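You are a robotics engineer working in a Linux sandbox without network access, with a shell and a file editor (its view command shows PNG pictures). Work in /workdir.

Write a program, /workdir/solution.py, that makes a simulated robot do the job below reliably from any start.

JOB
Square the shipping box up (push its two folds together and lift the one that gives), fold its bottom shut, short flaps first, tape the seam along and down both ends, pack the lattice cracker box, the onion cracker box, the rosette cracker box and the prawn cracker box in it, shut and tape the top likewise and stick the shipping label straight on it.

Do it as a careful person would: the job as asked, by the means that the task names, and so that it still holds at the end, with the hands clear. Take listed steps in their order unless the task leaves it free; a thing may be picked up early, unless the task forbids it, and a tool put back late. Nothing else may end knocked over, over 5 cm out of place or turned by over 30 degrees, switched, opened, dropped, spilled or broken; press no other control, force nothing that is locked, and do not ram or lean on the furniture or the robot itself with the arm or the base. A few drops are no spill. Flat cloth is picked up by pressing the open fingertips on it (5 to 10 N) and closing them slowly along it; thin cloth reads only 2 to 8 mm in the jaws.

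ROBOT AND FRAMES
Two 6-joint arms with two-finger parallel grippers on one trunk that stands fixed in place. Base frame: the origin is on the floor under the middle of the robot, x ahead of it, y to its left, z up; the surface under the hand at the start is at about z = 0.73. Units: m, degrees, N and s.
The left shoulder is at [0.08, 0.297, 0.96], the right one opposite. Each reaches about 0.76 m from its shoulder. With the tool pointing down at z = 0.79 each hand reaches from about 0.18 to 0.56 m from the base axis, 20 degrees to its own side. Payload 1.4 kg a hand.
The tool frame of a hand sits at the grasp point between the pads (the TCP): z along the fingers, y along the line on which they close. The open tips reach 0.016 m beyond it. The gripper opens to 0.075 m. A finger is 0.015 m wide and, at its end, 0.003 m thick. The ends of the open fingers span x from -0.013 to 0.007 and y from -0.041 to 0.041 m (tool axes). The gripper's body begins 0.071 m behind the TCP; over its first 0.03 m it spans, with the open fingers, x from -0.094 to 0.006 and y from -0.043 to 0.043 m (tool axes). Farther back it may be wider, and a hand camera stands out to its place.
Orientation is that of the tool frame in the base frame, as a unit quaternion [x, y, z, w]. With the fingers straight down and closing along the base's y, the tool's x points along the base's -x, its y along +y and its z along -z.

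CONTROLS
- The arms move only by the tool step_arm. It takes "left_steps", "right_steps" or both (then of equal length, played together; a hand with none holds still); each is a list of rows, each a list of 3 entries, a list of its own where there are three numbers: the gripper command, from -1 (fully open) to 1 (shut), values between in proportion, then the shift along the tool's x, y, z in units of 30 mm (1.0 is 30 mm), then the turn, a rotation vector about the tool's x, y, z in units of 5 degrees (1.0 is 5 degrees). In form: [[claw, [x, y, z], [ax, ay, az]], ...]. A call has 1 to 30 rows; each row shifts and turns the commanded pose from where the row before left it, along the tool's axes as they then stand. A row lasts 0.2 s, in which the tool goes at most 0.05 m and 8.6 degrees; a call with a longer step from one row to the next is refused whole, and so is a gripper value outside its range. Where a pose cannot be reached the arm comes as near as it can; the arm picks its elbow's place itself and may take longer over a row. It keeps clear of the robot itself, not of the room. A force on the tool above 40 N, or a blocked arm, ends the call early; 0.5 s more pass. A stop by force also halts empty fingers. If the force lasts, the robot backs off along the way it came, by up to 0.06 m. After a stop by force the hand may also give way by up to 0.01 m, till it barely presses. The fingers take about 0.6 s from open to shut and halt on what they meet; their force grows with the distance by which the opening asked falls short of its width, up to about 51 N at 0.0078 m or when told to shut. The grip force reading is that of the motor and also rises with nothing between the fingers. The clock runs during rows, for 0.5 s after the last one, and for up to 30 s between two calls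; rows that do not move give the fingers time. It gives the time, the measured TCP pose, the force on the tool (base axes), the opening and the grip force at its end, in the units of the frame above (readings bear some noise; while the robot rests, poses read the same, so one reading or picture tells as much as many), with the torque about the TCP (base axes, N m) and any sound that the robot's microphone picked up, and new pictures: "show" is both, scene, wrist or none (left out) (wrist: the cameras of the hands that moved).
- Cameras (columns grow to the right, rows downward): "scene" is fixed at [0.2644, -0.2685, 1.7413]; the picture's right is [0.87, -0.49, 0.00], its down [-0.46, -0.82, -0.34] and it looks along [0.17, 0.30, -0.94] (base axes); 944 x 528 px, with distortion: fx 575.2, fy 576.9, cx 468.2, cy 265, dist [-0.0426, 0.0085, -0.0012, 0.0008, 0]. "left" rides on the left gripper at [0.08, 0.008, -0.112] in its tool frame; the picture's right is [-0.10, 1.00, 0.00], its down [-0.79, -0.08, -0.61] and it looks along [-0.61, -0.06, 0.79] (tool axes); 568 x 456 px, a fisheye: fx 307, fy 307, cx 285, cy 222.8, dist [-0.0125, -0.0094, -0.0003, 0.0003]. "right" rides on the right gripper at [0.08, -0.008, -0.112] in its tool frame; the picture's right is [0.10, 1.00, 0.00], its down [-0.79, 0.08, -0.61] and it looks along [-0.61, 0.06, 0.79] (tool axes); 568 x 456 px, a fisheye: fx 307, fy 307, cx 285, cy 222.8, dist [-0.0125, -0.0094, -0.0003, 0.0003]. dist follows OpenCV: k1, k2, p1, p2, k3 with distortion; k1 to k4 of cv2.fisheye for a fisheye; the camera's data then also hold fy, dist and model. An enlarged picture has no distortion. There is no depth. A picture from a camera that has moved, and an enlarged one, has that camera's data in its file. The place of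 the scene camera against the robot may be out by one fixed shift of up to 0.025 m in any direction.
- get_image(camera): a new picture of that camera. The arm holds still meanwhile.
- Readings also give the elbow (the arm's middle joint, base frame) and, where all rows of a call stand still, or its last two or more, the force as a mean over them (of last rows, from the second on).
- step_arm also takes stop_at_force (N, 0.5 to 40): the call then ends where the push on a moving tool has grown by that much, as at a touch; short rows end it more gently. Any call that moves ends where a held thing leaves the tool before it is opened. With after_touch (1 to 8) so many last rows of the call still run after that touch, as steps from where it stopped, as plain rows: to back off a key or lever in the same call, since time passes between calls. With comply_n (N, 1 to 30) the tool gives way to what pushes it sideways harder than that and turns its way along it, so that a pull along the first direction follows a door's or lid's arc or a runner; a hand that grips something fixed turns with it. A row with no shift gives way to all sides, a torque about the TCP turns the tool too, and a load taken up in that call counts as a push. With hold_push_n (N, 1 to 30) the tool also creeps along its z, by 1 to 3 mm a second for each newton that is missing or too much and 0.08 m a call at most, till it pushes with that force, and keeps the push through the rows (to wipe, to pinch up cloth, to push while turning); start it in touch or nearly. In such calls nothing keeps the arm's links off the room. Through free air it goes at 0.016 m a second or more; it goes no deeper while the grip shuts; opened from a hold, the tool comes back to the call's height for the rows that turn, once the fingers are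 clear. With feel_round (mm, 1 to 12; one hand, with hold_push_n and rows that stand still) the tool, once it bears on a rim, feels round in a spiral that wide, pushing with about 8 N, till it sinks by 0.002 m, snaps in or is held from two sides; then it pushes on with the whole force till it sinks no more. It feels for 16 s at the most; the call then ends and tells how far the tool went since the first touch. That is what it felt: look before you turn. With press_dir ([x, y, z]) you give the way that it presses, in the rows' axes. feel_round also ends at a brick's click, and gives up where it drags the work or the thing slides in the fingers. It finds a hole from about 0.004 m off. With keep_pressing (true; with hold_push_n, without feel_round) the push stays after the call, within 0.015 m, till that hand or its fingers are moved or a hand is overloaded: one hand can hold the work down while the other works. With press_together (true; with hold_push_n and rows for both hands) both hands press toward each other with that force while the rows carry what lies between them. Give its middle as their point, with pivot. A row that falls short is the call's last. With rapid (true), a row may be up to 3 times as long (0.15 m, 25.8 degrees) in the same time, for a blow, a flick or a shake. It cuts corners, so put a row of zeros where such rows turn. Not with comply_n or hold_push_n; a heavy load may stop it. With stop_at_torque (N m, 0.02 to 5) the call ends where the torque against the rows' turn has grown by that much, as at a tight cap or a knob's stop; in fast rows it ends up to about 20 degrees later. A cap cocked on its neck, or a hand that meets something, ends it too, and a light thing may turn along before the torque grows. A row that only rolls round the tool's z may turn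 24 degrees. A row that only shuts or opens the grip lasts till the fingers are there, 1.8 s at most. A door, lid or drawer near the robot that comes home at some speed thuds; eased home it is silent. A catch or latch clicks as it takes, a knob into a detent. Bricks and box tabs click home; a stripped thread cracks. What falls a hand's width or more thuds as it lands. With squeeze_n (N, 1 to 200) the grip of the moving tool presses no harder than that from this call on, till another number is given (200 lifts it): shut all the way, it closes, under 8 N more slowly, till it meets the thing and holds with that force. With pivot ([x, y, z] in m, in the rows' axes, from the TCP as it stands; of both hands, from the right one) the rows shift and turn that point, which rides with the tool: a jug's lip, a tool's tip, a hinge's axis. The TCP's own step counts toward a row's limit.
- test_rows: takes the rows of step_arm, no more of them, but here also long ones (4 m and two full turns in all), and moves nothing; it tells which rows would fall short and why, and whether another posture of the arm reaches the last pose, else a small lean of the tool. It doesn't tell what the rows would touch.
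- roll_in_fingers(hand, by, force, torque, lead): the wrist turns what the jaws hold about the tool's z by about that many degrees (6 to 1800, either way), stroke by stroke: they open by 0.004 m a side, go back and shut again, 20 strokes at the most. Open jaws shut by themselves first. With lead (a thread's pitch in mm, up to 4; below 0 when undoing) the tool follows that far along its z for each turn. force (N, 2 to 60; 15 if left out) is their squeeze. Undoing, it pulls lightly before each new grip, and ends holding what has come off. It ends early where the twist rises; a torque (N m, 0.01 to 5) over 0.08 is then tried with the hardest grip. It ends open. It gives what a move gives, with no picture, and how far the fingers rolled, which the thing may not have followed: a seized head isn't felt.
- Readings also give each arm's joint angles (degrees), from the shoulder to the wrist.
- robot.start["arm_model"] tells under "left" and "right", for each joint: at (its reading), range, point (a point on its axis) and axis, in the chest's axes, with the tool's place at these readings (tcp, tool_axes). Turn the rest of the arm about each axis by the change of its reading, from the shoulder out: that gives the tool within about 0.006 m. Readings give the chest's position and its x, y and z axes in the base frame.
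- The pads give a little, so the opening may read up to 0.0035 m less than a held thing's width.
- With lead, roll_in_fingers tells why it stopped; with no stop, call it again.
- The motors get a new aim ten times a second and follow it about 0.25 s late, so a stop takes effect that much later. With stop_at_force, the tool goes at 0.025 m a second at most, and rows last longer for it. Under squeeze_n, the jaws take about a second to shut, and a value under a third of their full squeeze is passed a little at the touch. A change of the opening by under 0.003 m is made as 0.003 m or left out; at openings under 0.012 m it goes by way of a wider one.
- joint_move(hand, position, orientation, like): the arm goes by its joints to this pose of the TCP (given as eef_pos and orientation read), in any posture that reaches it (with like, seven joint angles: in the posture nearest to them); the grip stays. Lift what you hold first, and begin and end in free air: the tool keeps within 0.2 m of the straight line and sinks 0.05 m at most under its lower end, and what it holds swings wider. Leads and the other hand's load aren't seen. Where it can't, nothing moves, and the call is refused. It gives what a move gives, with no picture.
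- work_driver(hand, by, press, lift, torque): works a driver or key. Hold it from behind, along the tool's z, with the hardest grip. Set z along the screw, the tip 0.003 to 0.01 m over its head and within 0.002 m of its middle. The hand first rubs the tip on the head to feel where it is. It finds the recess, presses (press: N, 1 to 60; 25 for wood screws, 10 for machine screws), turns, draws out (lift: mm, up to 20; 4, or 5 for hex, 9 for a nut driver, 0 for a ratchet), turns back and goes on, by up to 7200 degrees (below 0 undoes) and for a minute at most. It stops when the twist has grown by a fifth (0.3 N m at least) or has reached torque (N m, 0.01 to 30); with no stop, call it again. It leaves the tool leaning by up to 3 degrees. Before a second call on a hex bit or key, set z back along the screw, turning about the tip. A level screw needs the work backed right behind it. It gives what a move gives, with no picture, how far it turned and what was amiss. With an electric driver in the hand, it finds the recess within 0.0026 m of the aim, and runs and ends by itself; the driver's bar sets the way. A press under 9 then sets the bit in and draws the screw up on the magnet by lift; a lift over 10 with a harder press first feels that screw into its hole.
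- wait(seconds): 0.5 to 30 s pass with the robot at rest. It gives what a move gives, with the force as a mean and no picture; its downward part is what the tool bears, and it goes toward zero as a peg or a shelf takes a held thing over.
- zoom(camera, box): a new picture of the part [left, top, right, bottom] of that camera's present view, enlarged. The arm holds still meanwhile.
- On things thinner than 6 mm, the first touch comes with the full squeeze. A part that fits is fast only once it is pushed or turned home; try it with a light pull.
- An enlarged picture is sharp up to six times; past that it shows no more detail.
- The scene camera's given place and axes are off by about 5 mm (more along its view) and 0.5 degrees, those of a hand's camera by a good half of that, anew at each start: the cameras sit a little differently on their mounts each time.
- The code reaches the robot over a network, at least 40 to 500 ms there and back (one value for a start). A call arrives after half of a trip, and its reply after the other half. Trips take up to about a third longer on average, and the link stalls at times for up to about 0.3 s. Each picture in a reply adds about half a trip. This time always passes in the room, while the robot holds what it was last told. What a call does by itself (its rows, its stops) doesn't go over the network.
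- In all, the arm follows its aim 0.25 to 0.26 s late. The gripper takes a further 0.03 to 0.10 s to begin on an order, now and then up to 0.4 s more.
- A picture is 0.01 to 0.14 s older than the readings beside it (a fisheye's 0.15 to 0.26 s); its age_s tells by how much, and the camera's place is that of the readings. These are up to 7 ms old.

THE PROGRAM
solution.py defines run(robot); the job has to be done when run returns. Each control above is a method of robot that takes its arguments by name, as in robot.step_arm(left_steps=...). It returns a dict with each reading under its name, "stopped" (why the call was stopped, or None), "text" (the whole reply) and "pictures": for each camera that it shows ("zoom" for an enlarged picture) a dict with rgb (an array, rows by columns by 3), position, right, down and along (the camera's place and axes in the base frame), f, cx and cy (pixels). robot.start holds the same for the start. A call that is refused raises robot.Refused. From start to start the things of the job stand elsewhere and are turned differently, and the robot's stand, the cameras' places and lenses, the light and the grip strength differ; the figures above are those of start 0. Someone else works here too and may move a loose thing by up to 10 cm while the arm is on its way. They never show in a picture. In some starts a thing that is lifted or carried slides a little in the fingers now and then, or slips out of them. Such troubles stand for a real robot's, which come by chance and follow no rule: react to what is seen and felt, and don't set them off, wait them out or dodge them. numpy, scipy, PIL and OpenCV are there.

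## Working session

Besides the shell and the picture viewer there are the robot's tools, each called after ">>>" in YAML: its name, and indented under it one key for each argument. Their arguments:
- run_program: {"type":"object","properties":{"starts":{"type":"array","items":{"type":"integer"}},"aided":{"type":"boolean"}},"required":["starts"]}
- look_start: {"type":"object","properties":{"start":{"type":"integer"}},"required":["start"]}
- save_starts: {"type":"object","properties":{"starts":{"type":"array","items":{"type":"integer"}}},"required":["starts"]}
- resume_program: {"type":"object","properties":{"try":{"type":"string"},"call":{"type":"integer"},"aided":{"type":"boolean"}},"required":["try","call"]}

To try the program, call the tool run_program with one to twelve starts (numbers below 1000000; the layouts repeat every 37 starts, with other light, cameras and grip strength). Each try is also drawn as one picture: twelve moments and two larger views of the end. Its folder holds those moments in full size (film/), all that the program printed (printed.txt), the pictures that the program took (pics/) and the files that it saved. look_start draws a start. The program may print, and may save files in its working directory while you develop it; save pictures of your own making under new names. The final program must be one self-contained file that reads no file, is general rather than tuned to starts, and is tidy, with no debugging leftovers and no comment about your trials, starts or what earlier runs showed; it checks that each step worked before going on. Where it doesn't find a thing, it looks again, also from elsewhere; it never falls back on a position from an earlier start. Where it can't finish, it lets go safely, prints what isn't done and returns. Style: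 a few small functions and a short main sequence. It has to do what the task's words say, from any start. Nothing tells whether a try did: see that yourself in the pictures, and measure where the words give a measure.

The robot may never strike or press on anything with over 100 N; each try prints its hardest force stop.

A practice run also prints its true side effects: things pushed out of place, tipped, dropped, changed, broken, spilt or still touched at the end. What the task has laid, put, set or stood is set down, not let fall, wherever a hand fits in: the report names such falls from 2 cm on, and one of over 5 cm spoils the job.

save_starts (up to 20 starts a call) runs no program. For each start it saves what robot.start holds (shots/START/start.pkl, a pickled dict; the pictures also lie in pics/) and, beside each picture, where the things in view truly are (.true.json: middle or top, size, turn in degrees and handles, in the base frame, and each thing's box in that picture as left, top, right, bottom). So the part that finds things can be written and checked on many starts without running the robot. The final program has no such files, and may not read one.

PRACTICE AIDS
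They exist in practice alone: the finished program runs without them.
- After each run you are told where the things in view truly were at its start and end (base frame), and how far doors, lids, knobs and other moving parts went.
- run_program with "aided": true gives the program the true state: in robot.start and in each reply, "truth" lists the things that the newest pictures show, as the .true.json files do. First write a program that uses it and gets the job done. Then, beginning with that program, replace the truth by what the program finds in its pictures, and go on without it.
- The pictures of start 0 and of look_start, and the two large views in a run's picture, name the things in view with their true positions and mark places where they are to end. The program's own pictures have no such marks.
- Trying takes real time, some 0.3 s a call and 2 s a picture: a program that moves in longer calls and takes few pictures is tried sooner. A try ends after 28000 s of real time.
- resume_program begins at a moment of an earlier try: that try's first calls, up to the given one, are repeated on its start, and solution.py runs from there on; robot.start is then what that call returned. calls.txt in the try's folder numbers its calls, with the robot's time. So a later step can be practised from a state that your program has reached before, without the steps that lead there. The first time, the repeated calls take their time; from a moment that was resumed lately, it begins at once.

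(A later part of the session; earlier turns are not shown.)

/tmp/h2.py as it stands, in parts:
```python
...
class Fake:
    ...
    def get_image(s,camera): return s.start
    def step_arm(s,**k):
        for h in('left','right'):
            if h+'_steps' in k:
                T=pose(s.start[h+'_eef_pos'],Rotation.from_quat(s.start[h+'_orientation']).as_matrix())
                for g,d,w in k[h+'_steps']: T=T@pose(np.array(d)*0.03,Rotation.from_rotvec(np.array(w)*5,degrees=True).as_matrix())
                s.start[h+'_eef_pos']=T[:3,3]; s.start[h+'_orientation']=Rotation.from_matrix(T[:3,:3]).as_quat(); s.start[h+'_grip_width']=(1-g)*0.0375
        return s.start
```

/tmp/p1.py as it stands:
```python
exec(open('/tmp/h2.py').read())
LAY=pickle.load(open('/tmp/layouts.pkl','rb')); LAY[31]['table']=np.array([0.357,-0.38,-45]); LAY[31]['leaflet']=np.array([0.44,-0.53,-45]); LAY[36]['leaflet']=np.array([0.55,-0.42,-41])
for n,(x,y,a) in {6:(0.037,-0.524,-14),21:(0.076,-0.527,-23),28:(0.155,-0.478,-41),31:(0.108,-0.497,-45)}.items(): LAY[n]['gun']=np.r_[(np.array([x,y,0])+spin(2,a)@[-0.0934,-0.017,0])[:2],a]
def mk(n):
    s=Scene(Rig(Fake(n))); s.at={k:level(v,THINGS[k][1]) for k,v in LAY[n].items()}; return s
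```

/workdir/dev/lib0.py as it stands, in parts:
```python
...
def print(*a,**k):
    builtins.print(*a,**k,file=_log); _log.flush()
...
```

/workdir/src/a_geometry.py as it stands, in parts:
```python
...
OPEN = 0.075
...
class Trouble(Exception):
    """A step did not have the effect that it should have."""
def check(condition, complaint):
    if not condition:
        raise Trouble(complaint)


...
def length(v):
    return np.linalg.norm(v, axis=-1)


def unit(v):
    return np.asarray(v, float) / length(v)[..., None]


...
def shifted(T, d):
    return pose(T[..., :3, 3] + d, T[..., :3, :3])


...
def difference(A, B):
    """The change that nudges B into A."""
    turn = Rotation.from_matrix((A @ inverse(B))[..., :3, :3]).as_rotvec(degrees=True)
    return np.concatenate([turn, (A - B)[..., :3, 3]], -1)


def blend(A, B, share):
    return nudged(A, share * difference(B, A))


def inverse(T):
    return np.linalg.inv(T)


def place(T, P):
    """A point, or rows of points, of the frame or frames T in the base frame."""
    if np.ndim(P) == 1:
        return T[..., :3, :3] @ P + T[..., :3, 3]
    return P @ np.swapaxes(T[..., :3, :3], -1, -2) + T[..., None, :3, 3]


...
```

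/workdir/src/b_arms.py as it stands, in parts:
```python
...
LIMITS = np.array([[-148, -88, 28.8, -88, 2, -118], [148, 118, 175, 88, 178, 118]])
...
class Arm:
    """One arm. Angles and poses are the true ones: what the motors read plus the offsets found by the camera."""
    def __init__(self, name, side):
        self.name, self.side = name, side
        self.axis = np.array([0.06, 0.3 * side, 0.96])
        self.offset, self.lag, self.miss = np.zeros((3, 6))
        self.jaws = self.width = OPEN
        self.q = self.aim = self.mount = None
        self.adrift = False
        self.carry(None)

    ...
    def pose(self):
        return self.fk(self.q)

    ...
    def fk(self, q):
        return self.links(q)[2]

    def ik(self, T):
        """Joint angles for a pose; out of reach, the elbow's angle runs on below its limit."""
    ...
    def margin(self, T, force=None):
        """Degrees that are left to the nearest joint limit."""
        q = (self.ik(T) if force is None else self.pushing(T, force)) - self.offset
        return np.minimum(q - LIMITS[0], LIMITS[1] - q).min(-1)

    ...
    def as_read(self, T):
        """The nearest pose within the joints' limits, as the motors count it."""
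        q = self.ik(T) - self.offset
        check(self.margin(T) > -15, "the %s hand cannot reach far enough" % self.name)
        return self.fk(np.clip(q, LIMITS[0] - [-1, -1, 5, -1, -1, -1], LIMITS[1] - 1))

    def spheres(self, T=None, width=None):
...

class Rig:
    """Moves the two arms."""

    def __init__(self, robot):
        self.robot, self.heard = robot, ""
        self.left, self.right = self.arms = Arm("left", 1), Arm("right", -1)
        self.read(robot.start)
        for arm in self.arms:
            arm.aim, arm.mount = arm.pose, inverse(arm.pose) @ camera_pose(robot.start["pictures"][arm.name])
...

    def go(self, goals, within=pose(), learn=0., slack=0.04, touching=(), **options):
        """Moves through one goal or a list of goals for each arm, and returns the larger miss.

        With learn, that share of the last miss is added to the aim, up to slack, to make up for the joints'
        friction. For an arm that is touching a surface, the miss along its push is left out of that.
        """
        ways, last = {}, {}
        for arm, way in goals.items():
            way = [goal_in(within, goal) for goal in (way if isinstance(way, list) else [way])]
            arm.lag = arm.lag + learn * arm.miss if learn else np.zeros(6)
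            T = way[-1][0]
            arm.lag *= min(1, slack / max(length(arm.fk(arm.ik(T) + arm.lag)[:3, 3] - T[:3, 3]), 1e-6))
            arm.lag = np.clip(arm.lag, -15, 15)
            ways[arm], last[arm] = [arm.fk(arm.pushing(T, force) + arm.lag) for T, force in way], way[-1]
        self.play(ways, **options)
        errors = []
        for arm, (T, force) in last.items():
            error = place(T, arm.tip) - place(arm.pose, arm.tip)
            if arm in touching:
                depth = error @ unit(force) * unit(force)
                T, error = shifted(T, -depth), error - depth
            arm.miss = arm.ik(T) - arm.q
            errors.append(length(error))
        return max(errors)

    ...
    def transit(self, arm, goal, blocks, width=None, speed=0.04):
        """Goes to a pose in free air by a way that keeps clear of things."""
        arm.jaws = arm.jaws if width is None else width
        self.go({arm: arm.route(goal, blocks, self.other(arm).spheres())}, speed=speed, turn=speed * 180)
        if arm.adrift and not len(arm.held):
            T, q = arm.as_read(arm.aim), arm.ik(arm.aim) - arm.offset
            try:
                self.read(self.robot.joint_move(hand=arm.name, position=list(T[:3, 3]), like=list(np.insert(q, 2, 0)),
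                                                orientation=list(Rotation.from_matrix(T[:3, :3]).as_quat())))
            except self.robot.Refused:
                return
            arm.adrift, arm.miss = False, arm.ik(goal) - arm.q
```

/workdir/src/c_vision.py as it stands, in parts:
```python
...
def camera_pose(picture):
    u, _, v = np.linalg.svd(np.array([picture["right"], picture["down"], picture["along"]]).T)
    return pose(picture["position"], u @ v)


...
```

View /workdir/runs/087_start3/film.png

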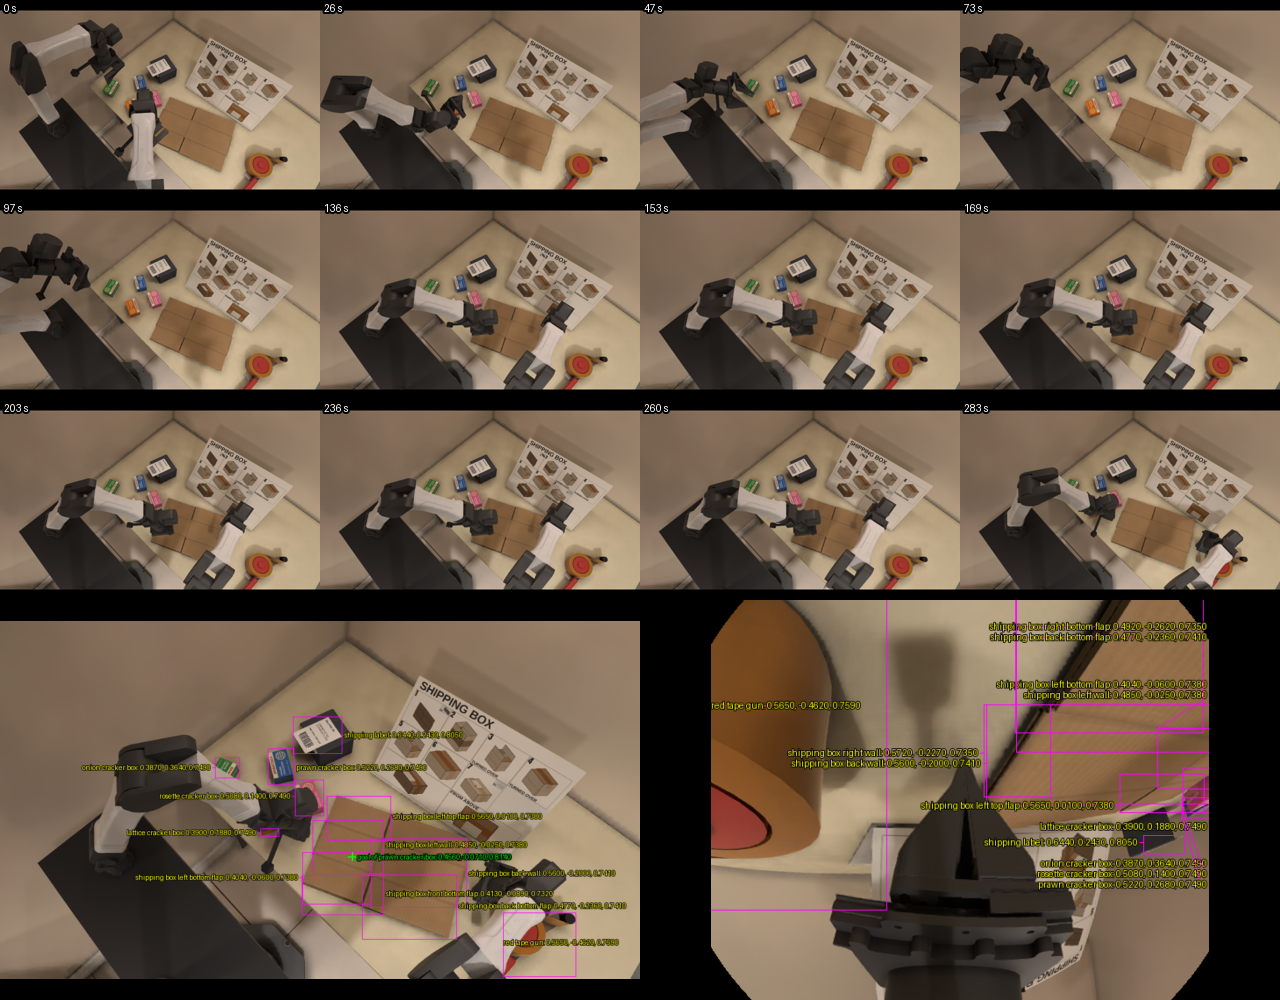

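```bash
cd /workdir; cat dev/tp.py dev/gun.py; tail -5 runs/087_start3/calls.txt | cut -c1-200
```

```text
def pin_pose(B,al=-0.05,z=0.0): return hold_pose(B,z,al,45)
def press_roof(b,B):
    L=Hyb('left',(0.007,0,0.016)); jgo(b,left=pin_pose(B,z=0.09),gl=-1); servo(b,left=pin_pose(B,z=0.075),n=2)
    L.d=b.cmd['left'][:3,3]-pin_pose(B,z=0.075)[:3,3]; L.d[2]=0
    for z,f,w in((0.04,5,0.075),(0.015,8,0.075),(0.008,9,0.04)):
        b.go(left=L.cmd(pin_pose(B,z=z),-f*Z),gl=gap2grip(w),v=0.012); L.update(b,0.5); rep4(b,f'roof {L.e}',['left'])
    return L
def turn_box(b,B,L,to,zc=-0.06):
    Bs=[lerp(B,to,s) for s in np.linspace(0,1,4)]
    R=lambda B,o=0: tip(at(B,0.085,-0.083-o,zc),B[:3,:3]@down(85,52),(-0.003,0,0.016))
    jgo(b,right=up(R(B,0.05),0.04),gr=1); servo(b,right=R(B,0.02),n=1); 
    for Bk in Bs[1:]:
        b.go(left=L.cmd(pin_pose(Bk,z=0.008),-8*Z),right=push('right',R(Bk),3*Bk[:3,1]),v=0.012,show='scene'); L.update(b,0.3); rep4(b,'turn '+err(b,dict(right=R(Bk))))
    b.go(right=[R(Bk,0.04),up(R(Bk,0.06),0.1)])
    return Bs[-1]
def tape(b,B,H):
    B=up(B,0.009); a=B[:3,0]; Hi=np.linalg.inv(H); R=Hyb('right',at(Hi,*ROLLER),(5.0,at(Hi,*COM)))
    def mv(x,z,be,fa=0,fz=0,c=0,gain=0.4,**k):
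        b.go(right=R.cmd(gunat(at(B,x,c,z),-a,be)@H,fa*a+fz*Z),v=0.015,**k); R.update(b,gain); p=(roller(b,H)-B[:3,3])@B[:3,:3]
        print(f'{x*1000:.0f},{z*1000:.0f}>{(p*1000).round().astype(int)}{b.r.get("heard","")}',end='; '); return p
    def free(x,z,be,c=0):
        for k in range(4):
            p=mv(x,z,be,c=c,gain=0.7)
            if np.linalg.norm(p-[x,c,z])<0.004: break
    jgo(b,right=guncmd(gunat(at(B,0.1,-0.05,0.05),-a,-15),H),w=4)
    free(0.085,0.025,-15,-0.055); z0=mv(0.085,0.008,-15,fz=-4,c=-0.055)[2]-0.012; B=up(B,z0); R.d[2]=0
    mv(0.1,0.03,-15,c=-0.04); mv(0.15,0.02,-15); free(0.14,-0.058,-15)
    for z in(-0.058,-0.03,-0.01): w=mv(0.122,z,-15,fa=-4.5)[0]
    R.d-=(R.d@a)*a; mv(w+0.016,-0.01,-15); mv(w+0.016,0.024,-15); free(w-0.018,0.02,-15)
    mv(w-0.018,0.012,-15,fz=-6)
    for x,be in((0.07,-10),(0.04,-5),(0.015,0)): mv(x,0.012,be,fz=-7)
    T=b.T('left'); b.go(left=[T,up(T,0.03),sh(T,0.06*Z-0.06*a+0.1*B[:3,1])],v=0.015,show='scene')
    K=lambda z: tip(at(B,-0.02,0.058,z),B[:3,:3]@down(-55,72),(0.007,0,0.016))
    jgo(b,left=sh(K(0.04),0.05*B[:3,1]-0.04*a),gl=1)
    for x,be in((-0.015,15),(-0.045,32),(-0.075,48)): mv(x,0.012,be,fz=-7)
    L=Hyb('left',(0.007,0,0.016)); servo(b,left=K(0.025),n=2); L.d=b.cmd['left'][:3,3]-K(0.025)[:3,3]; L.d[2]=0
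    b.go(left=L.cmd(K(0.005),-12*Z),v=0.012,show='scene'); print(L.update(b))
    z1=mv(-0.09,0.012,50,fz=-5)[2]
    for x in np.arange(-0.1,-0.16,-0.01):
        p=mv(x,0.012,50,fz=-4,gain=0.2)
        if p[2]<z1-0.008: break
    B=up(B,z1-0.012); R.d[2]=0; x=p[0]; free(x-0.008,-0.014,50)
    for z in(-0.014,-0.038,-0.06): x=mv(x+0.004,z,50,fa=4.5)[0]-0.004
    look(b)
    for be in(40,32,25):
        mv(x+0.004,-0.06,be,fa=4)
        if 'snap' in b.r.get('heard',''): break
    R.d-=(R.d@a)*a; mv(x-0.035,-0.05,35); mv(x-0.04,0.05,35)
    T=b.T('left'); b.go(left=[T,up(T,0.03),sh(T,0.05*Z+0.04*B[:3,1]-0.04*a)],v=0.015)
ROLLER=np.array([0.229,-0.036,0.0])
def gunframe(r):
    t=tr(r,'red tape gun'); R=rot([0,0,1],t['yaw'])
    return pose(np.r_[t['centre'][:2],0.759]+R@[-0.0934,-0.017,0],R)
def gunat(P,d,beta):
    """gun pose with roller centre at P, travelling along d, handle leading by beta"""
    d=unit(d); Z=np.array([0,0,1.]); c,s=np.cos(np.radians(beta)),np.sin(np.radians(beta))
    g=-Z*c-d*s; n=-d*c+Z*s; R=np.array([g,n,np.cross(g,n)]).T
    return pose(np.array(P)-R@ROLLER,R)
def hd(a): return np.array([np.cos(np.radians(a)),np.sin(np.radians(a)),0])
COM=np.array([0.11,0.005,0.0])
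def pushes(h,T,loads):
    q=ik(h,T)[0]; W=np.zeros(6)
    for F,at in loads: W+=np.r_[F,np.cross(np.array(at)-T[:3,3],F)]
    return fk(h,q+np.degrees(jac(h,q).T@W/KP))
def guncmd(G,H,F=(0,0,0)):
    return pushes('right',G@H,[([0,0,5.0],G[:3,:3]@COM+G[:3,3]),(np.array(F,float),G[:3,:3]@ROLLER+G[:3,3])])
def others(r):
    known=('shipping box','cracker','label','leaflet','card')
    return [{k:v for k,v in t.items() if k not in('size','box')} for t in r.get('truth',[]) if not any(k in t['name'] for k in known)]
def grep(b,H,tag):
    G=b.T('right')@np.linalg.inv(H); t=tr(b.r,'red tape gun')
    print(tag,'t',b.r['time'],'roller',(G[:3,:3]@ROLLER+G[:3,3]).round(3),'g',G[:3,0].round(2),'up',G[:3,2].round(2),'F',b.r['right_contact_force'],'w',b.r['right_grip_width'],t and (t['centre'],t['yaw'],t['tilt']),[o for o in others(b.r) if o['name']!='red tape gun'], b.r.get('sound',''))
H1=pose([0.025,0,-0.004],down(0,40)); H2=pose([0.04,0,-0.004],down(180,-6))
def gunpose(x,y,yaw): return pose([x,y,0.759],rot([0,0,1],yaw))
def grab(b,G,H):
    T=G@H; A=sh(T,-0.07*T[:3,2]); jgo(b,right=up(A,0.04),gr=-1); b.go(right=[A,up(T,0.003)],v=0.02); servo(b,right=T,n=2,tol=0.003)
    b.go(gr=1,hold=3); print('grab',b.r['right_grip_width'],err(b,dict(right=T)))
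def setdown(b,G,H):
    b.go(right=[guncmd(up(G,0.03),H),guncmd(up(G,-0.005),H),up(G@H,-0.003)],v=0.012); b.go(gr=-1,hold=3); T=b.T('right'); b.go(right=sh(T,-0.07*T[:3,2]+0.02*Z))
def regrip(b,G,G2):
    grab(b,G,H1); b.go(right=guncmd(up(G,0.05),H1),v=0.012); jgo(b,right=guncmd(up(G2,0.05),H1),w=4); setdown(b,G2,H1); look(b)
    grab(b,G2,H2); b.go(right=guncmd(up(G2,0.15),H2),v=0.012,show='scene')
def roller(b,H=H2):
    G=b.T('right')@np.linalg.inv(H); return G[:3,:3]@ROLLER+G[:3,3]
154 277.6 s get_image
155 279.8 s step_arm
156 280.9 s step_arm
157 282.1 s step_arm
158 282.3 s get_image
```

```bash
cd /workdir; cat > solution.py <<'E'
def run(robot):
    print(robot.start["text"][:1500])
    robot.get_image(camera="left"); robot.zoom(camera="scene", box=[330,170,570,350])
E
```

```text
(no output)
```

>>> resume_program:
  try: "087_start3"
  call: 157

```text
start 3: the program ran to its end; ended at 283 s after 2 calls; force stops 1, the hardest at 40 N; side effects: none; picture: runs/088_start3/film.png
truly, at the start (base frame, m): shipping box middle [0.496, -0.051, 0.732], turned -70.0 degrees; lattice cracker box middle [0.39, 0.188, 0.749], turned -113.0 degrees; shipping box inside top [0.454, -0.066, 0.813], turned -70.0 degrees; onion cracker box middle [0.387, 0.364, 0.749], turned -160.0 degrees; rosette cracker box middle [0.508, 0.14, 0.749], turned 65.0 degrees; prawn cracker box middle [0.522, 0.268, 0.749], turned 59.0 degrees; shipping label middle [0.644, 0.243, 0.805], turned -107.0 degrees; shipping box left bottom flap middle [0.404, -0.052, 0.738], turned to 0.0 degrees (shut 90.0, open 0.0); shipping box front bottom flap middle [0.41, -0.082, 0.732], turned to 0.0 degrees (shut 90.0, open 0.0); shipping box left wall middle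 [0.486, -0.022, 0.738], turned to 2.0 degrees (shut 90.0, open 0.0); shipping box back bottom flap middle [0.465, -0.232, 0.741], turned to 0.0 degrees (shut 90.0, open 0.0); shipping box left top flap middle [0.568, 0.007, 0.738], turned to 0.0 degrees (shut 90.0, open 0.0); shipping box front top flap middle [0.582, -0.02, 0.732], turned to 0.0 degrees (shut 90.0, open 0.0); label feeder middle [0.669, 0.235, 0.767], turned -107.0 degrees; shipping box back wall middle [0.55, -0.201, 0.741], turned to 178.0 degrees (shut 90.0, open 0.0); shipping box back top flap middle [0.636, -0.17, 0.741], turned to 0.0 degrees (shut 90.0, open 0.0)
truly, at the end (base frame, m): shipping box middle [0.497, -0.053, 0.732], turned -66.0 degrees; lattice cracker box middle [0.39, 0.188, 0.749], turned -113.0 degrees; shipping box inside top [0.456, -0.071, 0.814], turned -66.0 degrees; onion cracker box middle [0.387, 0.364, 0.749], turned -160.0 degrees; rosette cracker box middle [0.508, 0.14, 0.749], turned 65.0 degrees; prawn cracker box middle [0.522, 0.268, 0.749], turned 59.0 degrees; shipping label middle [0.644, 0.243, 0.805], turned -107.0 degrees; shipping box right wall middle [0.572, -0.227, 0.735], turned to 2.0 degrees (shut 90.0, open 0.0); shipping box left wall middle [0.485, -0.025, 0.738], turned to 2.0 degrees (shut 90.0, open 0.0); red tape gun middle [0.565, -0.462, 0.759], turned -5.0 degrees; shipping box left bottom flap middle [0.404, -0.06, 0.738], turned to 0.4 degrees (shut 90.0, open 0.0); shipping box right bottom flap middle [0.492, -0.262, 0.735], turned to 0.0 degrees (shut 90.0, open 0.0); shipping box back wall middle [0.56, -0.2, 0.741], turned to 178.0 degrees (shut 90.0, open 0.0); shipping box left top flap middle [0.565, 0.01, 0.738], turned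 to 0.0 degrees (shut 90.0, open 0.0); shipping box front bottom flap middle [0.413, -0.089, 0.732], turned to -0.0 degrees (shut 90.0, open 0.0); shipping box back bottom flap middle [0.477, -0.236, 0.741], turned to 0.0 degrees (shut 90.0, open 0.0)
truly, parts that move: shipping box left bottom flap turns from 90 (shut) to 0 (open) degrees: 0 at the start, 0 to 0.5 on the way, 0.4 at the end; shipping box front bottom flap turns from 90 (shut) to 0 (open) degrees: 0 at the start, -0.1 to 0 on the way, -0 at the end; shipping box left wall turns from 90 (shut) to 0 (open) degrees: 2 at the start, 2 to 2 on the way, 2 at the end; shipping box back bottom flap turns from 90 (shut) to 0 (open) degrees: 0 at the start, 0 to 0 on the way, 0 at the end; shipping box left top flap turns from 90 (shut) to 0 (open) degrees: 0 at the start, 0 to 0 on the way, 0 at the end; shipping box front top flap turns from 90 (shut) to 0 (open) degrees: 0 at the start, 0 to 0.1 on the way, 0.1 at the end; shipping box back wall turns from 90 (shut) to 0 (open) degrees: 178 at the start, 178 to 178 on the way, 178 at the end; shipping box back top flap turns from 90 (shut) to 0 (open) degrees: 0 at the start, 0 to 0.4 on the way, 0.4 at the end
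time: 282.1
left_eef_pos: [0.4291, 0.0698, 0.7492]
left_orientation: [-0.152, 0.947, -0.099, 0.266]
left_contact_force: [0.7, 0.4, 1.0]
left_ft_torque: [-0.02, -0.03, 0.03]
left_grip_width: 0.0
left_finger_force: 0.0
left_joint angles: [32.0, 36.9, 0.0, 118.7, -6.7, 101.1, 47.1]
left_elbow: [0.2111, 0.2061, 1.1712]
right_eef_pos: [0.6132, -0.3328, 0.7559]
right_orientation: [-0.237, 0.929, 0.161, 0.234]
right_contact_force: [0.3, -0.7, -0.2]
right_ft_torque: [-0.01, -0.01, -0.01]
right_grip_width: 0.0
right_finger_force: 43.1
right_joint angles: [-9.1, 69.3, 0.0, 49.4, 42.3, 62.4, -33.1]
right_elbow: [0.3242, -0.3421, 1.0532]
left joints allow a turn about the tool's z of: [170.0, -70.0]
right joints allow a turn about the tool's z of: [150.0, -80.0]
chest position: [0.0, -0.0001, 0.96]
chest axes: [[1.0, 0.0, 0.0], [0.0, 1.0, 0.0], [0.0, 0.0, 1.0]]
stops so far: 1, the hardest at 40 N
stopped in row 2 (left hand): the force on the tool passed its limit at 40 N (the readings are from after the stop); the commanded pose is now the measured one
```

```bash
cd /workdir
cat dev/fl.py dev/e33.py dev/e34.py dev/pk.py dev/e35.py | cut -c1-260
```

```text
def clamp_pose(h,lam,psi):
    e=np.array([0,-SIDE[h],0]); d=rot([0,1,0],psi)@[0,0,-1.]; l=np.radians(lam)
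    return tip(-0.082*e,frame(np.sin(l)*e+np.cos(l)*d,np.sin(l)*d-np.cos(l)*e),(-0.013,0,0.016))
PAR=[(l,p) for l in(50,56,62) for p in range(0,360,10)]
CL={h:np.array([clamp_pose(h,*p) for p in PAR]) for h in SIDE}
def clamp_search(h,Ms):
    Ms=np.array(Ms); T=Ms[:,None]@CL[h][None]; m=vmargin(h,T,-8*SIDE[h]*Ms[:,None,:3,1]); C,r=vspheres(h,T,0.0)
    m=np.minimum(m,((C[...,2]-r).min(-1)-0.77)*1000).min(0); i=m.argmax(); print(h,round(m[i]),PAR[i]); return T[:,i]
def tumble(b,M0,M1,F=8,roll=25):
    A=M0@pose([-0.072,0,-0.01],np.eye(3)); E=M1@pose([-0.01,0,0.072],rot([0,1,0],roll))
    K=lambda s,z: pose(np.r_[lerp(A,E,s)[:2,3],z],lerp(A,E,s)[:3,:3])
    Ms=[A,K(0.2,0.9),K(0.5,0.95),K(1,0.965),E]; W={h:clamp_search(h,Ms) for h in SIDE}
    P=lambda k,o=0: {h:sh(W[h][k],o*SIDE[h]*Ms[k][:3,1]) for h in SIDE}
    jgo(b,**P(0,0.04),gl=1,gr=1); servo(b,**P(0,0.015),n=2)
    d={h:b.cmd[h][:3,3]-P(0,0.015)[h][:3,3] for h in SIDE}
    def mv(ks,f,dz=0):
        b.go(**{h:[push(h,sh(W[h][k],d[h]+dz*Z),-f*SIDE[h]*Ms[k][:3,1]) for k in ks] for h in SIDE},v=0.015,w=5,show='scene'); k=ks[-1]; n=Ms[k][:3,1]
        for h in SIDE:
            e=W[h][k][:3,3]-b.T(h)[:3,3]; d[h]+=0.6*(e-(e@n)*n)
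        s=boxstate(b.r); t=tr(b.r,'shipping box front bottom flap') or tr(b.r,'shipping box back bottom flap'); print(err(b,P(k)),s[:s.find('wall')],b.r.get('heard',''),t and t['axis'])
    for k in range(4): mv([k],F)
    mv([4],F,-0.012); mv([4],0); b.go(**P(4,0.04),v=0.015,show='scene'); print(boxstate(b.r))
def stand_by_flap(b,h,U1,U2):
    G=anchor_pose(up(np.eye(4),0.05),h,along=0.06); T=U1@G; A=sh(T,-0.06*T[:3,2])
    transit(b,h,A,solid(U1)+clutter(b.r),**{'g'+h[0]:-0.5}); servo(b,**{h:T},n=2); b.go(**{'g'+h[0]:1},hold=4,show='scene'); print('w',b.r[h+'_grip_width'],boxstate(b.r))
    Us=[up(U1,.035)]+[up(lerp(U1,U2,s),0.03+0.035*np.sin(np.pi*s)) for s in(.25,.5,.75,1)]+[up(U2,-0.003)]
    for U in Us:
        b.go(**{h:pushes(h,U@G,[(1.2*Z,U[:3,3])])},v=0.015,w=5,show='scene'); print(err(b,{h:U@G}),boxstate(b.r),b.r.get('heard',''))
def run(robot):
    global PAR,CL
    b=Bot(robot,'062_start25'); jgo(b,left=pose([0.3,0.2,1.0],down(-20,40)),right=pose([0.3,-0.42,0.98],down(20,30)))
    PAR=[(l,p) for l in(64,) for p in range(0,360,10)]; CL={h:np.array([clamp_pose(h,*p) for p in PAR]) for h in SIDE}
    M0=bframe((0.505,-0.149),-36,0.861); M1=bframe((0.49,-0.08),-20,0.842); F=12
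    A=M0@pose([-0.065,0,-0.012],np.eye(3)); E=M1@pose([-0.01,0,0.065],rot([0,1,0],20))
    K=lambda s,z: pose(np.r_[lerp(A,E,s)[:2,3],z],lerp(A,E,s)[:3,:3])
    Ms=[A,K(0.05,0.87),K(0.15,0.89),K(0.3,0.91),K(0.5,0.93),K(0.75,0.95),K(1,0.96),K(1,0.93),E]; W={h:clamp_search(h,Ms) for h in SIDE}
    P=lambda k,o=0: {h:sh(W[h][k],o*SIDE[h]*Ms[k][:3,1]) for h in SIDE}
    jgo(b,**P(0,0.04),gl=1,gr=1); servo(b,**P(0,0.015),n=2)
    d={h:b.cmd[h][:3,3]-P(0,0.015)[h][:3,3] for h in SIDE}
    def mv(k,f,dz=0):
        b.go(**{h:push(h,sh(W[h][k],d[h]+dz*Z),-f*SIDE[h]*Ms[k][:3,1]) for h in SIDE},v=0.015,w=5,show='scene'); n=Ms[k][:3,1]
        for h in SIDE:
            e=W[h][k][:3,3]-b.T(h)[:3,3]; d[h]+=0.6*(e-(e@n)*n)
        s=boxstate(b.r); t=tr(b.r,'shipping box front bottom flap') or tr(b.r,'shipping box back bottom flap')
        print(k,[((b.T(h)[:3,3]-W[h][k][:3,3])@Ms[k][:3,:3]*1000).round() for h in SIDE],[np.degrees(Rot.from_matrix(W[h][k][:3,:3].T@b.T(h)[:3,:3]).as_rotvec()).round() for h in SIDE],s[:s.find('wall')],b.r.get('heard',''),t and t['axis'])
        if k in(0,2): zoomat(b,Ms[k][:3,3],0.15)
        return b.T('left')[:3,3]@n-b.T('right')[:3,3]@n
    mv(0,3); w=mv(0,F)
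    for k in range(1,9):
        if mv(k,F)<w-0.03: return
    mv(8,F,-0.012); mv(8,0); b.go(**P(8,0.04),v=0.015,show='scene'); print(boxstate(b.r))
def run(robot):
    b=Bot(robot,'068_start25'); U=bframe((0.487,-0.077),-27,0.844)@pose([0,0,0],rot([0,1,0],-90))
    transit(b,'left',pose([0.3,0.25,1.0],down(-20,40)),solid(U)+clutter(b.r))
    stand_by_flap(b,'right',U,bframe((0.47,-0.05),-80,0.786))
import itertools
def shell(U):
    I=np.eye(3)
    return [(U@pose([s*0.1105,0,0.04],I),np.array([0.002,0.08,0.092])) for s in(1,-1)]+[(U@pose([0,s*0.0805,0.04],I),np.array([0.11,0.002,0.094])) for s in(1,-1)]
def slot(U,a,c,z,pitch,lean):
    """tool pose for a cracker whose middle is at a, c, z of the box"""
    return U@pose([a,c,z],rot([1,0,0],lean))@pose([0.018,0,0.003],down(0,pitch))
def upright(b):
    look(b); t=tr(b.r,'shipping box inside')
    if t: return bframe(t['top'],(t['yaw']+150)%180-150,0.786)
    t=tr(b.r,'shipping box'); y=(t['yaw']+150)%180-150; return bframe(np.array(t['centre'])+0.082*hd(y+90),y,0.786)
GP=list(itertools.product((0,180),(42,36,48),(0,-12,12),(0,-10,10)))
def pick(b,name,U):
    look(b); t=tr(b.r,name); K=bframe(t['centre'],t['yaw'],0.749); obs=clutter(b.r,[name])+solid(U); h='left'
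    T=K@np.array([pose(rot(Z,f)@[0.018,0,0.005],rot(Z,f+y)@rot([1,0,0],r)@down(0,p)) for f,p,r,y in GP]); pen=np.array([(abs(p-42)/8+abs(r)/4+abs(y)/3) for f,p,r,y in GP])
    C,r=vspheres(h,T,0.075); g=np.min([vboxgap(C,r,*x).min(-1) for x in obs],0)*1000
    i=(np.minimum(np.minimum(vik(h,T)[1],15),g)-pen).argmax(); T=T[i]; print(name,GP[i],g[i].round(),vik(h,T)[1].round())
    transit(b,h,up(T,0.06),obs+clutter(b.r),gl=-1); servo(b,left=up(T,0.05),n=2,show='left'); servo(b,left=T,n=2,tol=0.004)
    b.go(gl=1,hold=4,squeeze_n=25); print('w',b.r['left_grip_width'],err(b,dict(left=T)),tr(b.r,name))
    b.go(left=up(T,0.07),v=0.02,show='wrist')
    return clutter(b.r,[name])
def place(b,U,c,z,obs,name):
    S=lambda z,c=c*0.8,ln=np.sign(c)*8: slot(U,0.052,c,z,47,ln)
    transit(b,'left',S(0.175),obs+solid(U),held=np.array([[0.015,0,-0.01,0.05]])); servo(b,left=S(0.17),n=2,show='left'); look(b)
    for k in np.arange(0.13,z+0.02,-0.04): servo(b,left=S(k),n=1); print('  ',round(k,3),err(b,dict(left=S(k))),b.r['left_contact_force'])
    servo(b,left=S(z+0.012,c),n=2); track(b,left=S(z-0.003,c,np.sign(c)*5),v=0.01,show='both'); print('  down',err(b,dict(left=S(z,c))),b.r['left_contact_force'],b.r['left_grip_width'])
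    b.go(gl=gap2grip(0.064),hold=3); servo(b,left=S(z+0.05,c*0.9),n=1); track(b,left=S(0.1)); track(b,left=S(0.17),show='scene')
    t=tr(b.r,name); V=upright(b); print('  box',V[:3,3],head(V),t and (((t['centre']-V[:3,3])@V[:3,:3]).round(3),t['yaw'],t['tilt']),b.r.get('heard',''))
    return V
def place(b,U,side,z0,obs,name):
    S=lambda a,c,z,ln=0: slot(U,a,side*c,z,43,side*ln)
    transit(b,'left',S(0.045,0,0.178),obs+solid(U),held=np.array([[0.015,0,-0.01,0.05]])); servo(b,left=S(0.045,0,0.175),n=2); look(b)
    if b.r['left_grip_width']<0.04: print('LOST',tr(b.r,name)); return U
    servo(b,left=S(0.045,0,0.135),n=2); servo(b,left=S(0.058,0,0.13),n=2,tol=0.003)
    track(b,left=S(0.058,0.02,z0+0.075,8),v=0.015); servo(b,left=S(0.058,0.046,z0+0.05,10),n=2); print('  side',err(b,dict(left=S(0.058,0.046,z0+0.05,10))),b.r['left_contact_force'])
    servo(b,left=S(0.058,0.044,z0+0.012,8),n=2); track(b,left=S(0.058,0.042,z0-0.003,6),v=0.01,show='both'); print('  down',err(b,dict(left=S(0.058,0.042,z0))),b.r['left_contact_force'],b.r['left_grip_width'])
    b.go(gl=gap2grip(0.063),hold=3); track(b,left=S(0.058,0.042,z0+0.04,8),v=0.015); track(b,left=S(0.055,0.02,0.09)); track(b,left=S(0.05,0.01,0.175),show='scene')
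    t=tr(b.r,name); V=upright(b); print('  box',V[:3,3],head(V),t and (((t['centre']-V[:3,3])@V[:3,:3]).round(3),t['yaw'],t['tilt']),b.r.get('heard',''))
    return V
def run(robot):
    b=Bot(robot,'070_start25'); G=anchor_pose(up(np.eye(4),0.05),'right',along=0.06); U=bframe((0.44,0.0),-80,0.786)
    b.go(right=up(U@G,0.012),v=0.015); servo(b,right=U@G,n=2); b.go(gr=-0.6,hold=3); T=b.T('right'); b.go(right=sh(T,-0.06*T[:3,2]))
    U=upright(b); print(U[:3,3],head(U)); transit(b,'right',pose([0.3,-0.4,0.98],down(20,30)),solid(U))
    for n,c,z in(('lattice',1,-0.027),('prawn',-1,-0.027),('rosette',1,0.011),('onion',-1,0.011)):
        n+=' cracker box'; obs=pick(b,n,U); U=place(b,U,c,z,obs,n)
    transit(b,'left',pose([0.3,0.25,1.0],down(-20,40)),solid(U),show='scene'); zoomat(b,U[:3,3],0.16)
```

```bash
cd /workdir; cat dev/lb.py dev/e38.py dev/e39.py | cut -c1-260; grep -n -A10 "def unwedge" dev/col.py | cut -c1-240; cat /tmp/p6.py | cut -c1-240
```

```text
def flat_hand(heading,pitch,side): return down(heading,pitch)@rot([0,0,1],90*side)
def lab(b,tag):
    look(b); t=tr(b.r,'shipping label'); print(tag,b.r['time'],'F',b.r['left_contact_force'],'w',b.r['left_grip_width'],b.T('left')[:3,3].round(3),t and (t['centre'],t['yaw'],t['tilt'],t['foot_top_z']),b.r.get('heard',''))
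def run(robot):
    b=Bot(robot,'081_start25'); B=topframe(b); U=up(B,-0.047); box=[(U,np.array([0.113,0.083,0.052]))]; obs=clutter(b.r)+box
    t=tr(b.r,'shipping label'); a=t['yaw']+90; d=hd(a); e=np.array(t['centre'])-0.057*d
    T=pose(e+0.004*Z,flat_hand(a,72,1))
    transit(b,'left',sh(T,-0.05*d+0.01*Z),obs,gl=gap2grip(0.03)); servo(b,left=sh(T,-0.04*d),n=3,tol=0.002); look(b,'left')
    servo(b,left=T,n=3,tol=0.002); look(b,'left'); zoomat(b,e,0.09); lab(b,'at')
    b.go(gl=1,hold=4,squeeze_n=200); lab(b,'shut'); look(b,'left')
    for dz,dx in((0.01,0),(0.025,0.005),(0.05,0.01),(0.08,0)):
        track(b,left=sh(T,dz*Z+dx*d),v=0.008); lab(b,f'lift {dz}')
    look(b,'left'); zoomat(b,e+0.07*Z,0.12)
    P=pose(at(B,-0.057,0.036,0.08),B[:3,:3]@flat_hand(0,72,1))
    transit(b,'left',P,obs,held=np.array([[0,0,0.06,0.05]]),v=0.02); servo(b,left=P,n=2); lab(b,'over'); look(b,'left'); zoomat(b,P[:3,3],0.15)
    jgo(b,right=pose(at(B,0,-0.2,0.06),B[:3,:3]@down(90,45))); look(b,'right')
def lab(b,tag):
    look(b); t=tr(b.r,'shipping label'); print(tag,b.r['time'],'F',b.r['left_contact_force'],b.r['right_contact_force'],'w',b.r['left_grip_width'],b.T('left')[:3,3].round(3),t and (((t['centre']-BB[:3,3])@BB[:3,:3]).round(3),t['yaw']+90-head(BB),t['tilt'],t['f
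def run(robot):
    global BB
    b=Bot(robot,'082_start25'); BB=B=bframe((0.522,-0.142),-31,0.835)
    P=lambda a,z,p: pose(at(B,a,0.036,z),B[:3,:3]@flat_hand(0,p,1))
    servo(b,left=P(-0.03,0.085,72),n=2); lab(b,'above')
    for a,z,p in((-0.032,0.065,74),(-0.043,0.045,78),(-0.052,0.025,80),(-0.056,0.012,80)):
        servo(b,left=P(a,z,p),n=2,tol=0.003); lab(b,f'{z}')
    look(b,'right')
    K=lambda a,z: tip(at(B,a,0.036,z),B[:3,:3]@down(90,40),(0.007,0,0.016))
    jgo(b,right=K(0.025,0.05),gr=gap2grip(0.03)); servo(b,right=K(0.025,0.02),n=2); R=Hyb('right',(0.007,0,0.016)); R.d=b.cmd['right'][:3,3]-K(0.025,0.02)[:3,3]
    b.go(right=R.cmd(K(0.025,0),-8*Z),v=0.01); R.update(b); lab(b,'pressed'); zoomat(b,at(B,0,0,0),0.12)
    b.go(gl=gap2grip(0.012),hold=3); lab(b,'open'); look(b,'left')
    for a in(-0.07,-0.09,-0.13):
        track(b,left=P(a,0.014,80),v=0.008); lab(b,f'back {a}')
    look(b,'left'); zoomat(b,at(B,0,0,0),0.12)
    T=b.T('right'); b.go(right=[T,up(T,0.04)]); jgo(b,right=pose(at(B,0,-0.2,0.06),B[:3,:3]@down(90,45))); look(b,'right'); lab(b,'free'); zoomat(b,at(B,0,0,0),0.12)
214:def unwedge(b,B,A):
215-    e=-B[:3,0]; W=up(two_pose(B,'right',0),-0.075)
216-    b.go(right=[sh(W,-0.03*e),W,push('right',W,5*e)],left=[A,A,push('left',A,-4*e)],v=0.012,hold=2,show='scene'); rep4(b,'pushed')
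217-    b.go(right=[sh(W,-0.03*e),sh(W,-0.05*e+0.08*Z)],left=[A,A],v=0.02,show='scene'); rep4(b,'unwedged')
218-def panels(B,l=0,r=0,n=0,f=0):
219-    o=[(B@pose([0,0,-0.047],np.eye(3)),np.array([0.112,0.082,0.05]))]
220-    for ph,e,half,w,z in((l,[1,0,0],0.11,0.076,0),(r,[-1,0,0],0.11,0.076,0),(n,[0,1,0],0.082,0.107,0.004),(f,[0,-1,0],0.082,0.107,0.004)):
221-        e=np.array(e,float); t=np.radians(ph); u=np.cos(t)*Z+np.sin(t)*e
222-        o.append((B@pose(-half*e+z*Z+0.04*u,frame(u,np.cross(Z,e))),np.array([w,0.002,0.04])))
223-    return o
224-def bodygap(h,T,w,pan):
exec(open('/tmp/p1.py').read())
def at_fold(side,x,tilt): return tip_at((-side*x,-0.01,-0.0065),spin(0,tilt)@spin(1,-side*(16+2*side))@down(90),STRAIGHT_EDGE)
OUT=grid(np.linspace(-0.19,0.19,7),np.linspace(-0.13,0.13,5),[0])
for n in range(37):
    s=mk(n); F=s.at['flat']; o=f'{n} {spot_of(F).round(2)}'; L,R=s.rig.arms; G=('gun',)*(n not in(6,21,28,31))
    W=pose((-0.02,0,0))@LYING@skew(2,-1)@skew(22,1)@skew(22,1)
    for tl,c,but in((15,33,()),(15,33,CRACKERS),(28,33,CRACKERS)):
        g=flap_grip(1,1,0,0.05,45); sl=pose((0,0.082,0.131),spin(0,-c))@pose((0,-0.082,-0.131))@g
        goals=[(L,(at_fold(1,0.215,tl),20*X-6*Z)),(R,at_fold(-1,0.22,15)),(R,shifted(at_fold(-1,0.19,15),(-0.13,0,0.16))),(L,W@sl),(L,W@shifted(sl,(0,0.008,0.045))),(L,W@shifted(sl,(-0.03,0.12,-0.02)))]
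        sp=grid(np.arange(0.3,0.6,0.012),np.arange(-0.36,0.0,0.012),range(-150,-60,6)); sp=np.vstack([spot_of(F),sp]); sc=s.rate(level(sp,0.7365),OUT,goals,('flat',)+but+G)
        i=(np.minimum(sc,8)-length((sp-spot_of(F))*[10,10,0.03])).argmax(); o+=f' | {sc[0]:.0f} {sp[i].round(2)} {sc[i]:.0f}'
    print(o)
```

```bash
cd /workdir; python3 - <<'E'
import re
p='src/b_arms.py'; s=open(p).read()
a=s.index('class Rig:'); b=s.index('    def go(self')
s=s[:a]+'''def stepped(ways, speed, turn):
    """Cuts the arms' ways into equal numbers of steps; the first pose of a way is where it begins."""
    steps = {arm: [] for arm in ways}
    for i in range(max(map(len, ways.values())) - 1):
        legs = {arm: (way + way[-1:] * (i + 1))[i:i + 2] for arm, way in ways.items()}
        changes = [difference(*leg) for leg in legs.values()]
        count = int(np.ceil(max(max(length(d[:3]) / turn, length(d[3:]) / speed, 1e-3) for d in changes)))
        for arm, leg in legs.items():
            steps[arm] += [blend(*leg, (k + 1) / count) for k in range(count)]
    return steps


class Rig:
    """Moves the two arms."""

    def __init__(self, robot):
        self.robot, self.heard, self.stops = robot, "", 0
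        self.left, self.right = self.arms = Arm("left", 1), Arm("right", -1)
        self.read(robot.start)
        for arm in self.arms:
            arm.aim = arm.sent = arm.pose
            arm.mount = inverse(arm.pose) @ camera_pose(robot.start["pictures"][arm.name])

    def other(self, arm):
        return self.left if arm is self.right else self.right

    def read(self, reply):
        self.heard += " " + str(reply.get("heard") or "")
        for arm in self.arms:
            arm.reading = pose(reply[arm.name + "_eef_pos"], Rotation.from_quat(reply[arm.name + "_orientation"]).as_matrix())
            arm.q, arm.width = arm.ik(arm.reading) + arm.offset, reply[arm.name + "_grip_width"]

    def play(self, ways, speed=0.03, turn=6, hold=0, **options):
        """Takes the arms' aims through the poses of their ways, together; a stop by force ends that."""
        ways = stepped({arm: [arm.aim] + way for arm, way in ways.items()}, speed, turn)
        for arm, way in ways.items():
            arm.aim, ways[arm] = way[-1], list(arm.as_read(np.array(way + way[-1:] * hold)))
        while any(ways.values()):
            ways = stepped({arm: [arm.sent] + way for arm, way in ways.items()}, 0.049, 8.5)
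            stopped, done = self.send({arm: way[:30] for arm, way in ways.items()}, options), 30
            if stopped and "left the tool" not in stopped:
                self.stops += 1
                return check(self.stops < 12, "the arms keep running into things")
            if stopped:
                done = 1 + np.argmin(sum(length(np.array(way[:30])[:, :3, 3] - arm.sent[:3, 3]) for arm, way in ways.items()))
            ways = {arm: way[done:] for arm, way in ways.items()}

    def send(self, ways, options):
        """One call of step_arm; returns why it was stopped, if it was."""
        steps = {}
        for arm, way in ways.items():
            D = inverse(np.array([arm.sent] + way[:-1])) @ way
            turns = Rotation.from_matrix(D[:, :3, :3]).as_rotvec(degrees=True)
            steps[arm.name + "_steps"] = [[1 - 2 * arm.jaws / OPEN, list(d / 0.03), list(w / 5)] for d, w in zip(D[:, :3, 3], turns)]
        try:
            reply = self.robot.step_arm(**steps, **options)
        except self.robot.Refused as refusal:
            raise Trouble("a move was refused: %s" % refusal)
        self.read(reply)
        for arm, way in ways.items():
            arm.sent = way[-1]
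            if reply["stopped"] or arm.name + " hand out of reach" in reply["text"]:
                arm.sent, arm.aim, arm.adrift = arm.reading, arm.pose, True
        return reply["stopped"]

'''+s[b:]
s=s.replace('''        q = self.ik(T) - self.offset
        check(self.margin(T) > -15, "the %s hand cannot reach far enough" % self.name)
        return self.fk(np.clip(q, LIMITS[0] - [-1, -1, 5, -1, -1, -1], LIMITS[1] - 1))
''','''        check(self.margin(T).min() > -35, "the %s hand cannot reach far enough" % self.name)
        return self.fk(np.clip(self.ik(T) - self.offset, LIMITS[0] - [-1, -1, 5, -1, -1, -1], LIMITS[1] - 1))
''')
s=s.replace("self.q = self.aim = self.mount = None","self.q = self.reading = self.aim = self.sent = self.mount = None")
s=s.replace('''            T = way[-1][0]
            arm.lag *= min(1, slack / max(length(arm.fk(arm.ik(T) + arm.lag)[:3, 3] - T[:3, 3]), 1e-6))
            arm.lag = np.clip(arm.lag, -15, 15)
''','''            T, force = way[-1]
            aim = arm.fk(arm.ik(T) + arm.lag)
            if arm in touching:
                aim = shifted(aim, (place(T, arm.tip) - place(aim, arm.tip)) @ unit(force) * unit(force))
            share = slack / max(length(aim[:3, 3] - T[:3, 3]), slack)
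            arm.lag = np.clip(share * (arm.ik(aim) - arm.ik(T)), -15, 15)
''')
s=s.replace('''        if arm.adrift and not len(arm.held):
            T, q = arm.as_read(arm.aim), arm.ik(arm.aim) - arm.offset
''','''        if arm.adrift and not len(arm.held):
            T, q = arm.as_read(goal), arm.ik(goal) - arm.offset
''').replace("arm.adrift, arm.miss = False, arm.ik(goal) - arm.q","arm.sent, arm.aim, arm.adrift, arm.miss = T, goal, False, arm.ik(goal) - arm.q")
open(p,'w').write(s)
E
grep -n "joint_move" dev/*.py | head -5; grep -rn "commanded pose" runs/*/printed.txt | cut -c1-330 | awk -F: '{print $3 $4 $5 $6}' | sort | uniq | sed 's/[0-9.]\+/N/g' | sort | uniq -c | sort -rn | head -8
```

```text
dev/kin.py:82:    b.r=b.robot.joint_move(hand=h,position=T[:3,3].tolist(),orientation=Rot.from_matrix(T[:3,:3]).as_quat().tolist(),like=[q[0],q[1],0,q[2],q[3],q[4],q[5]]); b.cmd[h]=T
      1 stopped in row N (left hand) the force on the tool passed its limit at N N (the readings are from after the stop); the commanded pose is now the measured one
```

```bash
cd /workdir; grep -n -i "reach\|stopped" dev/lib0.py | cut -c1-260; grep -rh "out of reach" runs/*/printed.txt | cut -c1-420 | sed 's/[0-9.]\+/N/g' | sort | uniq -c | sort -rn | head -4
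```

```text
62:            if s.r['stopped']:
63:                print('STOPPED',s.r['stopped'])
```

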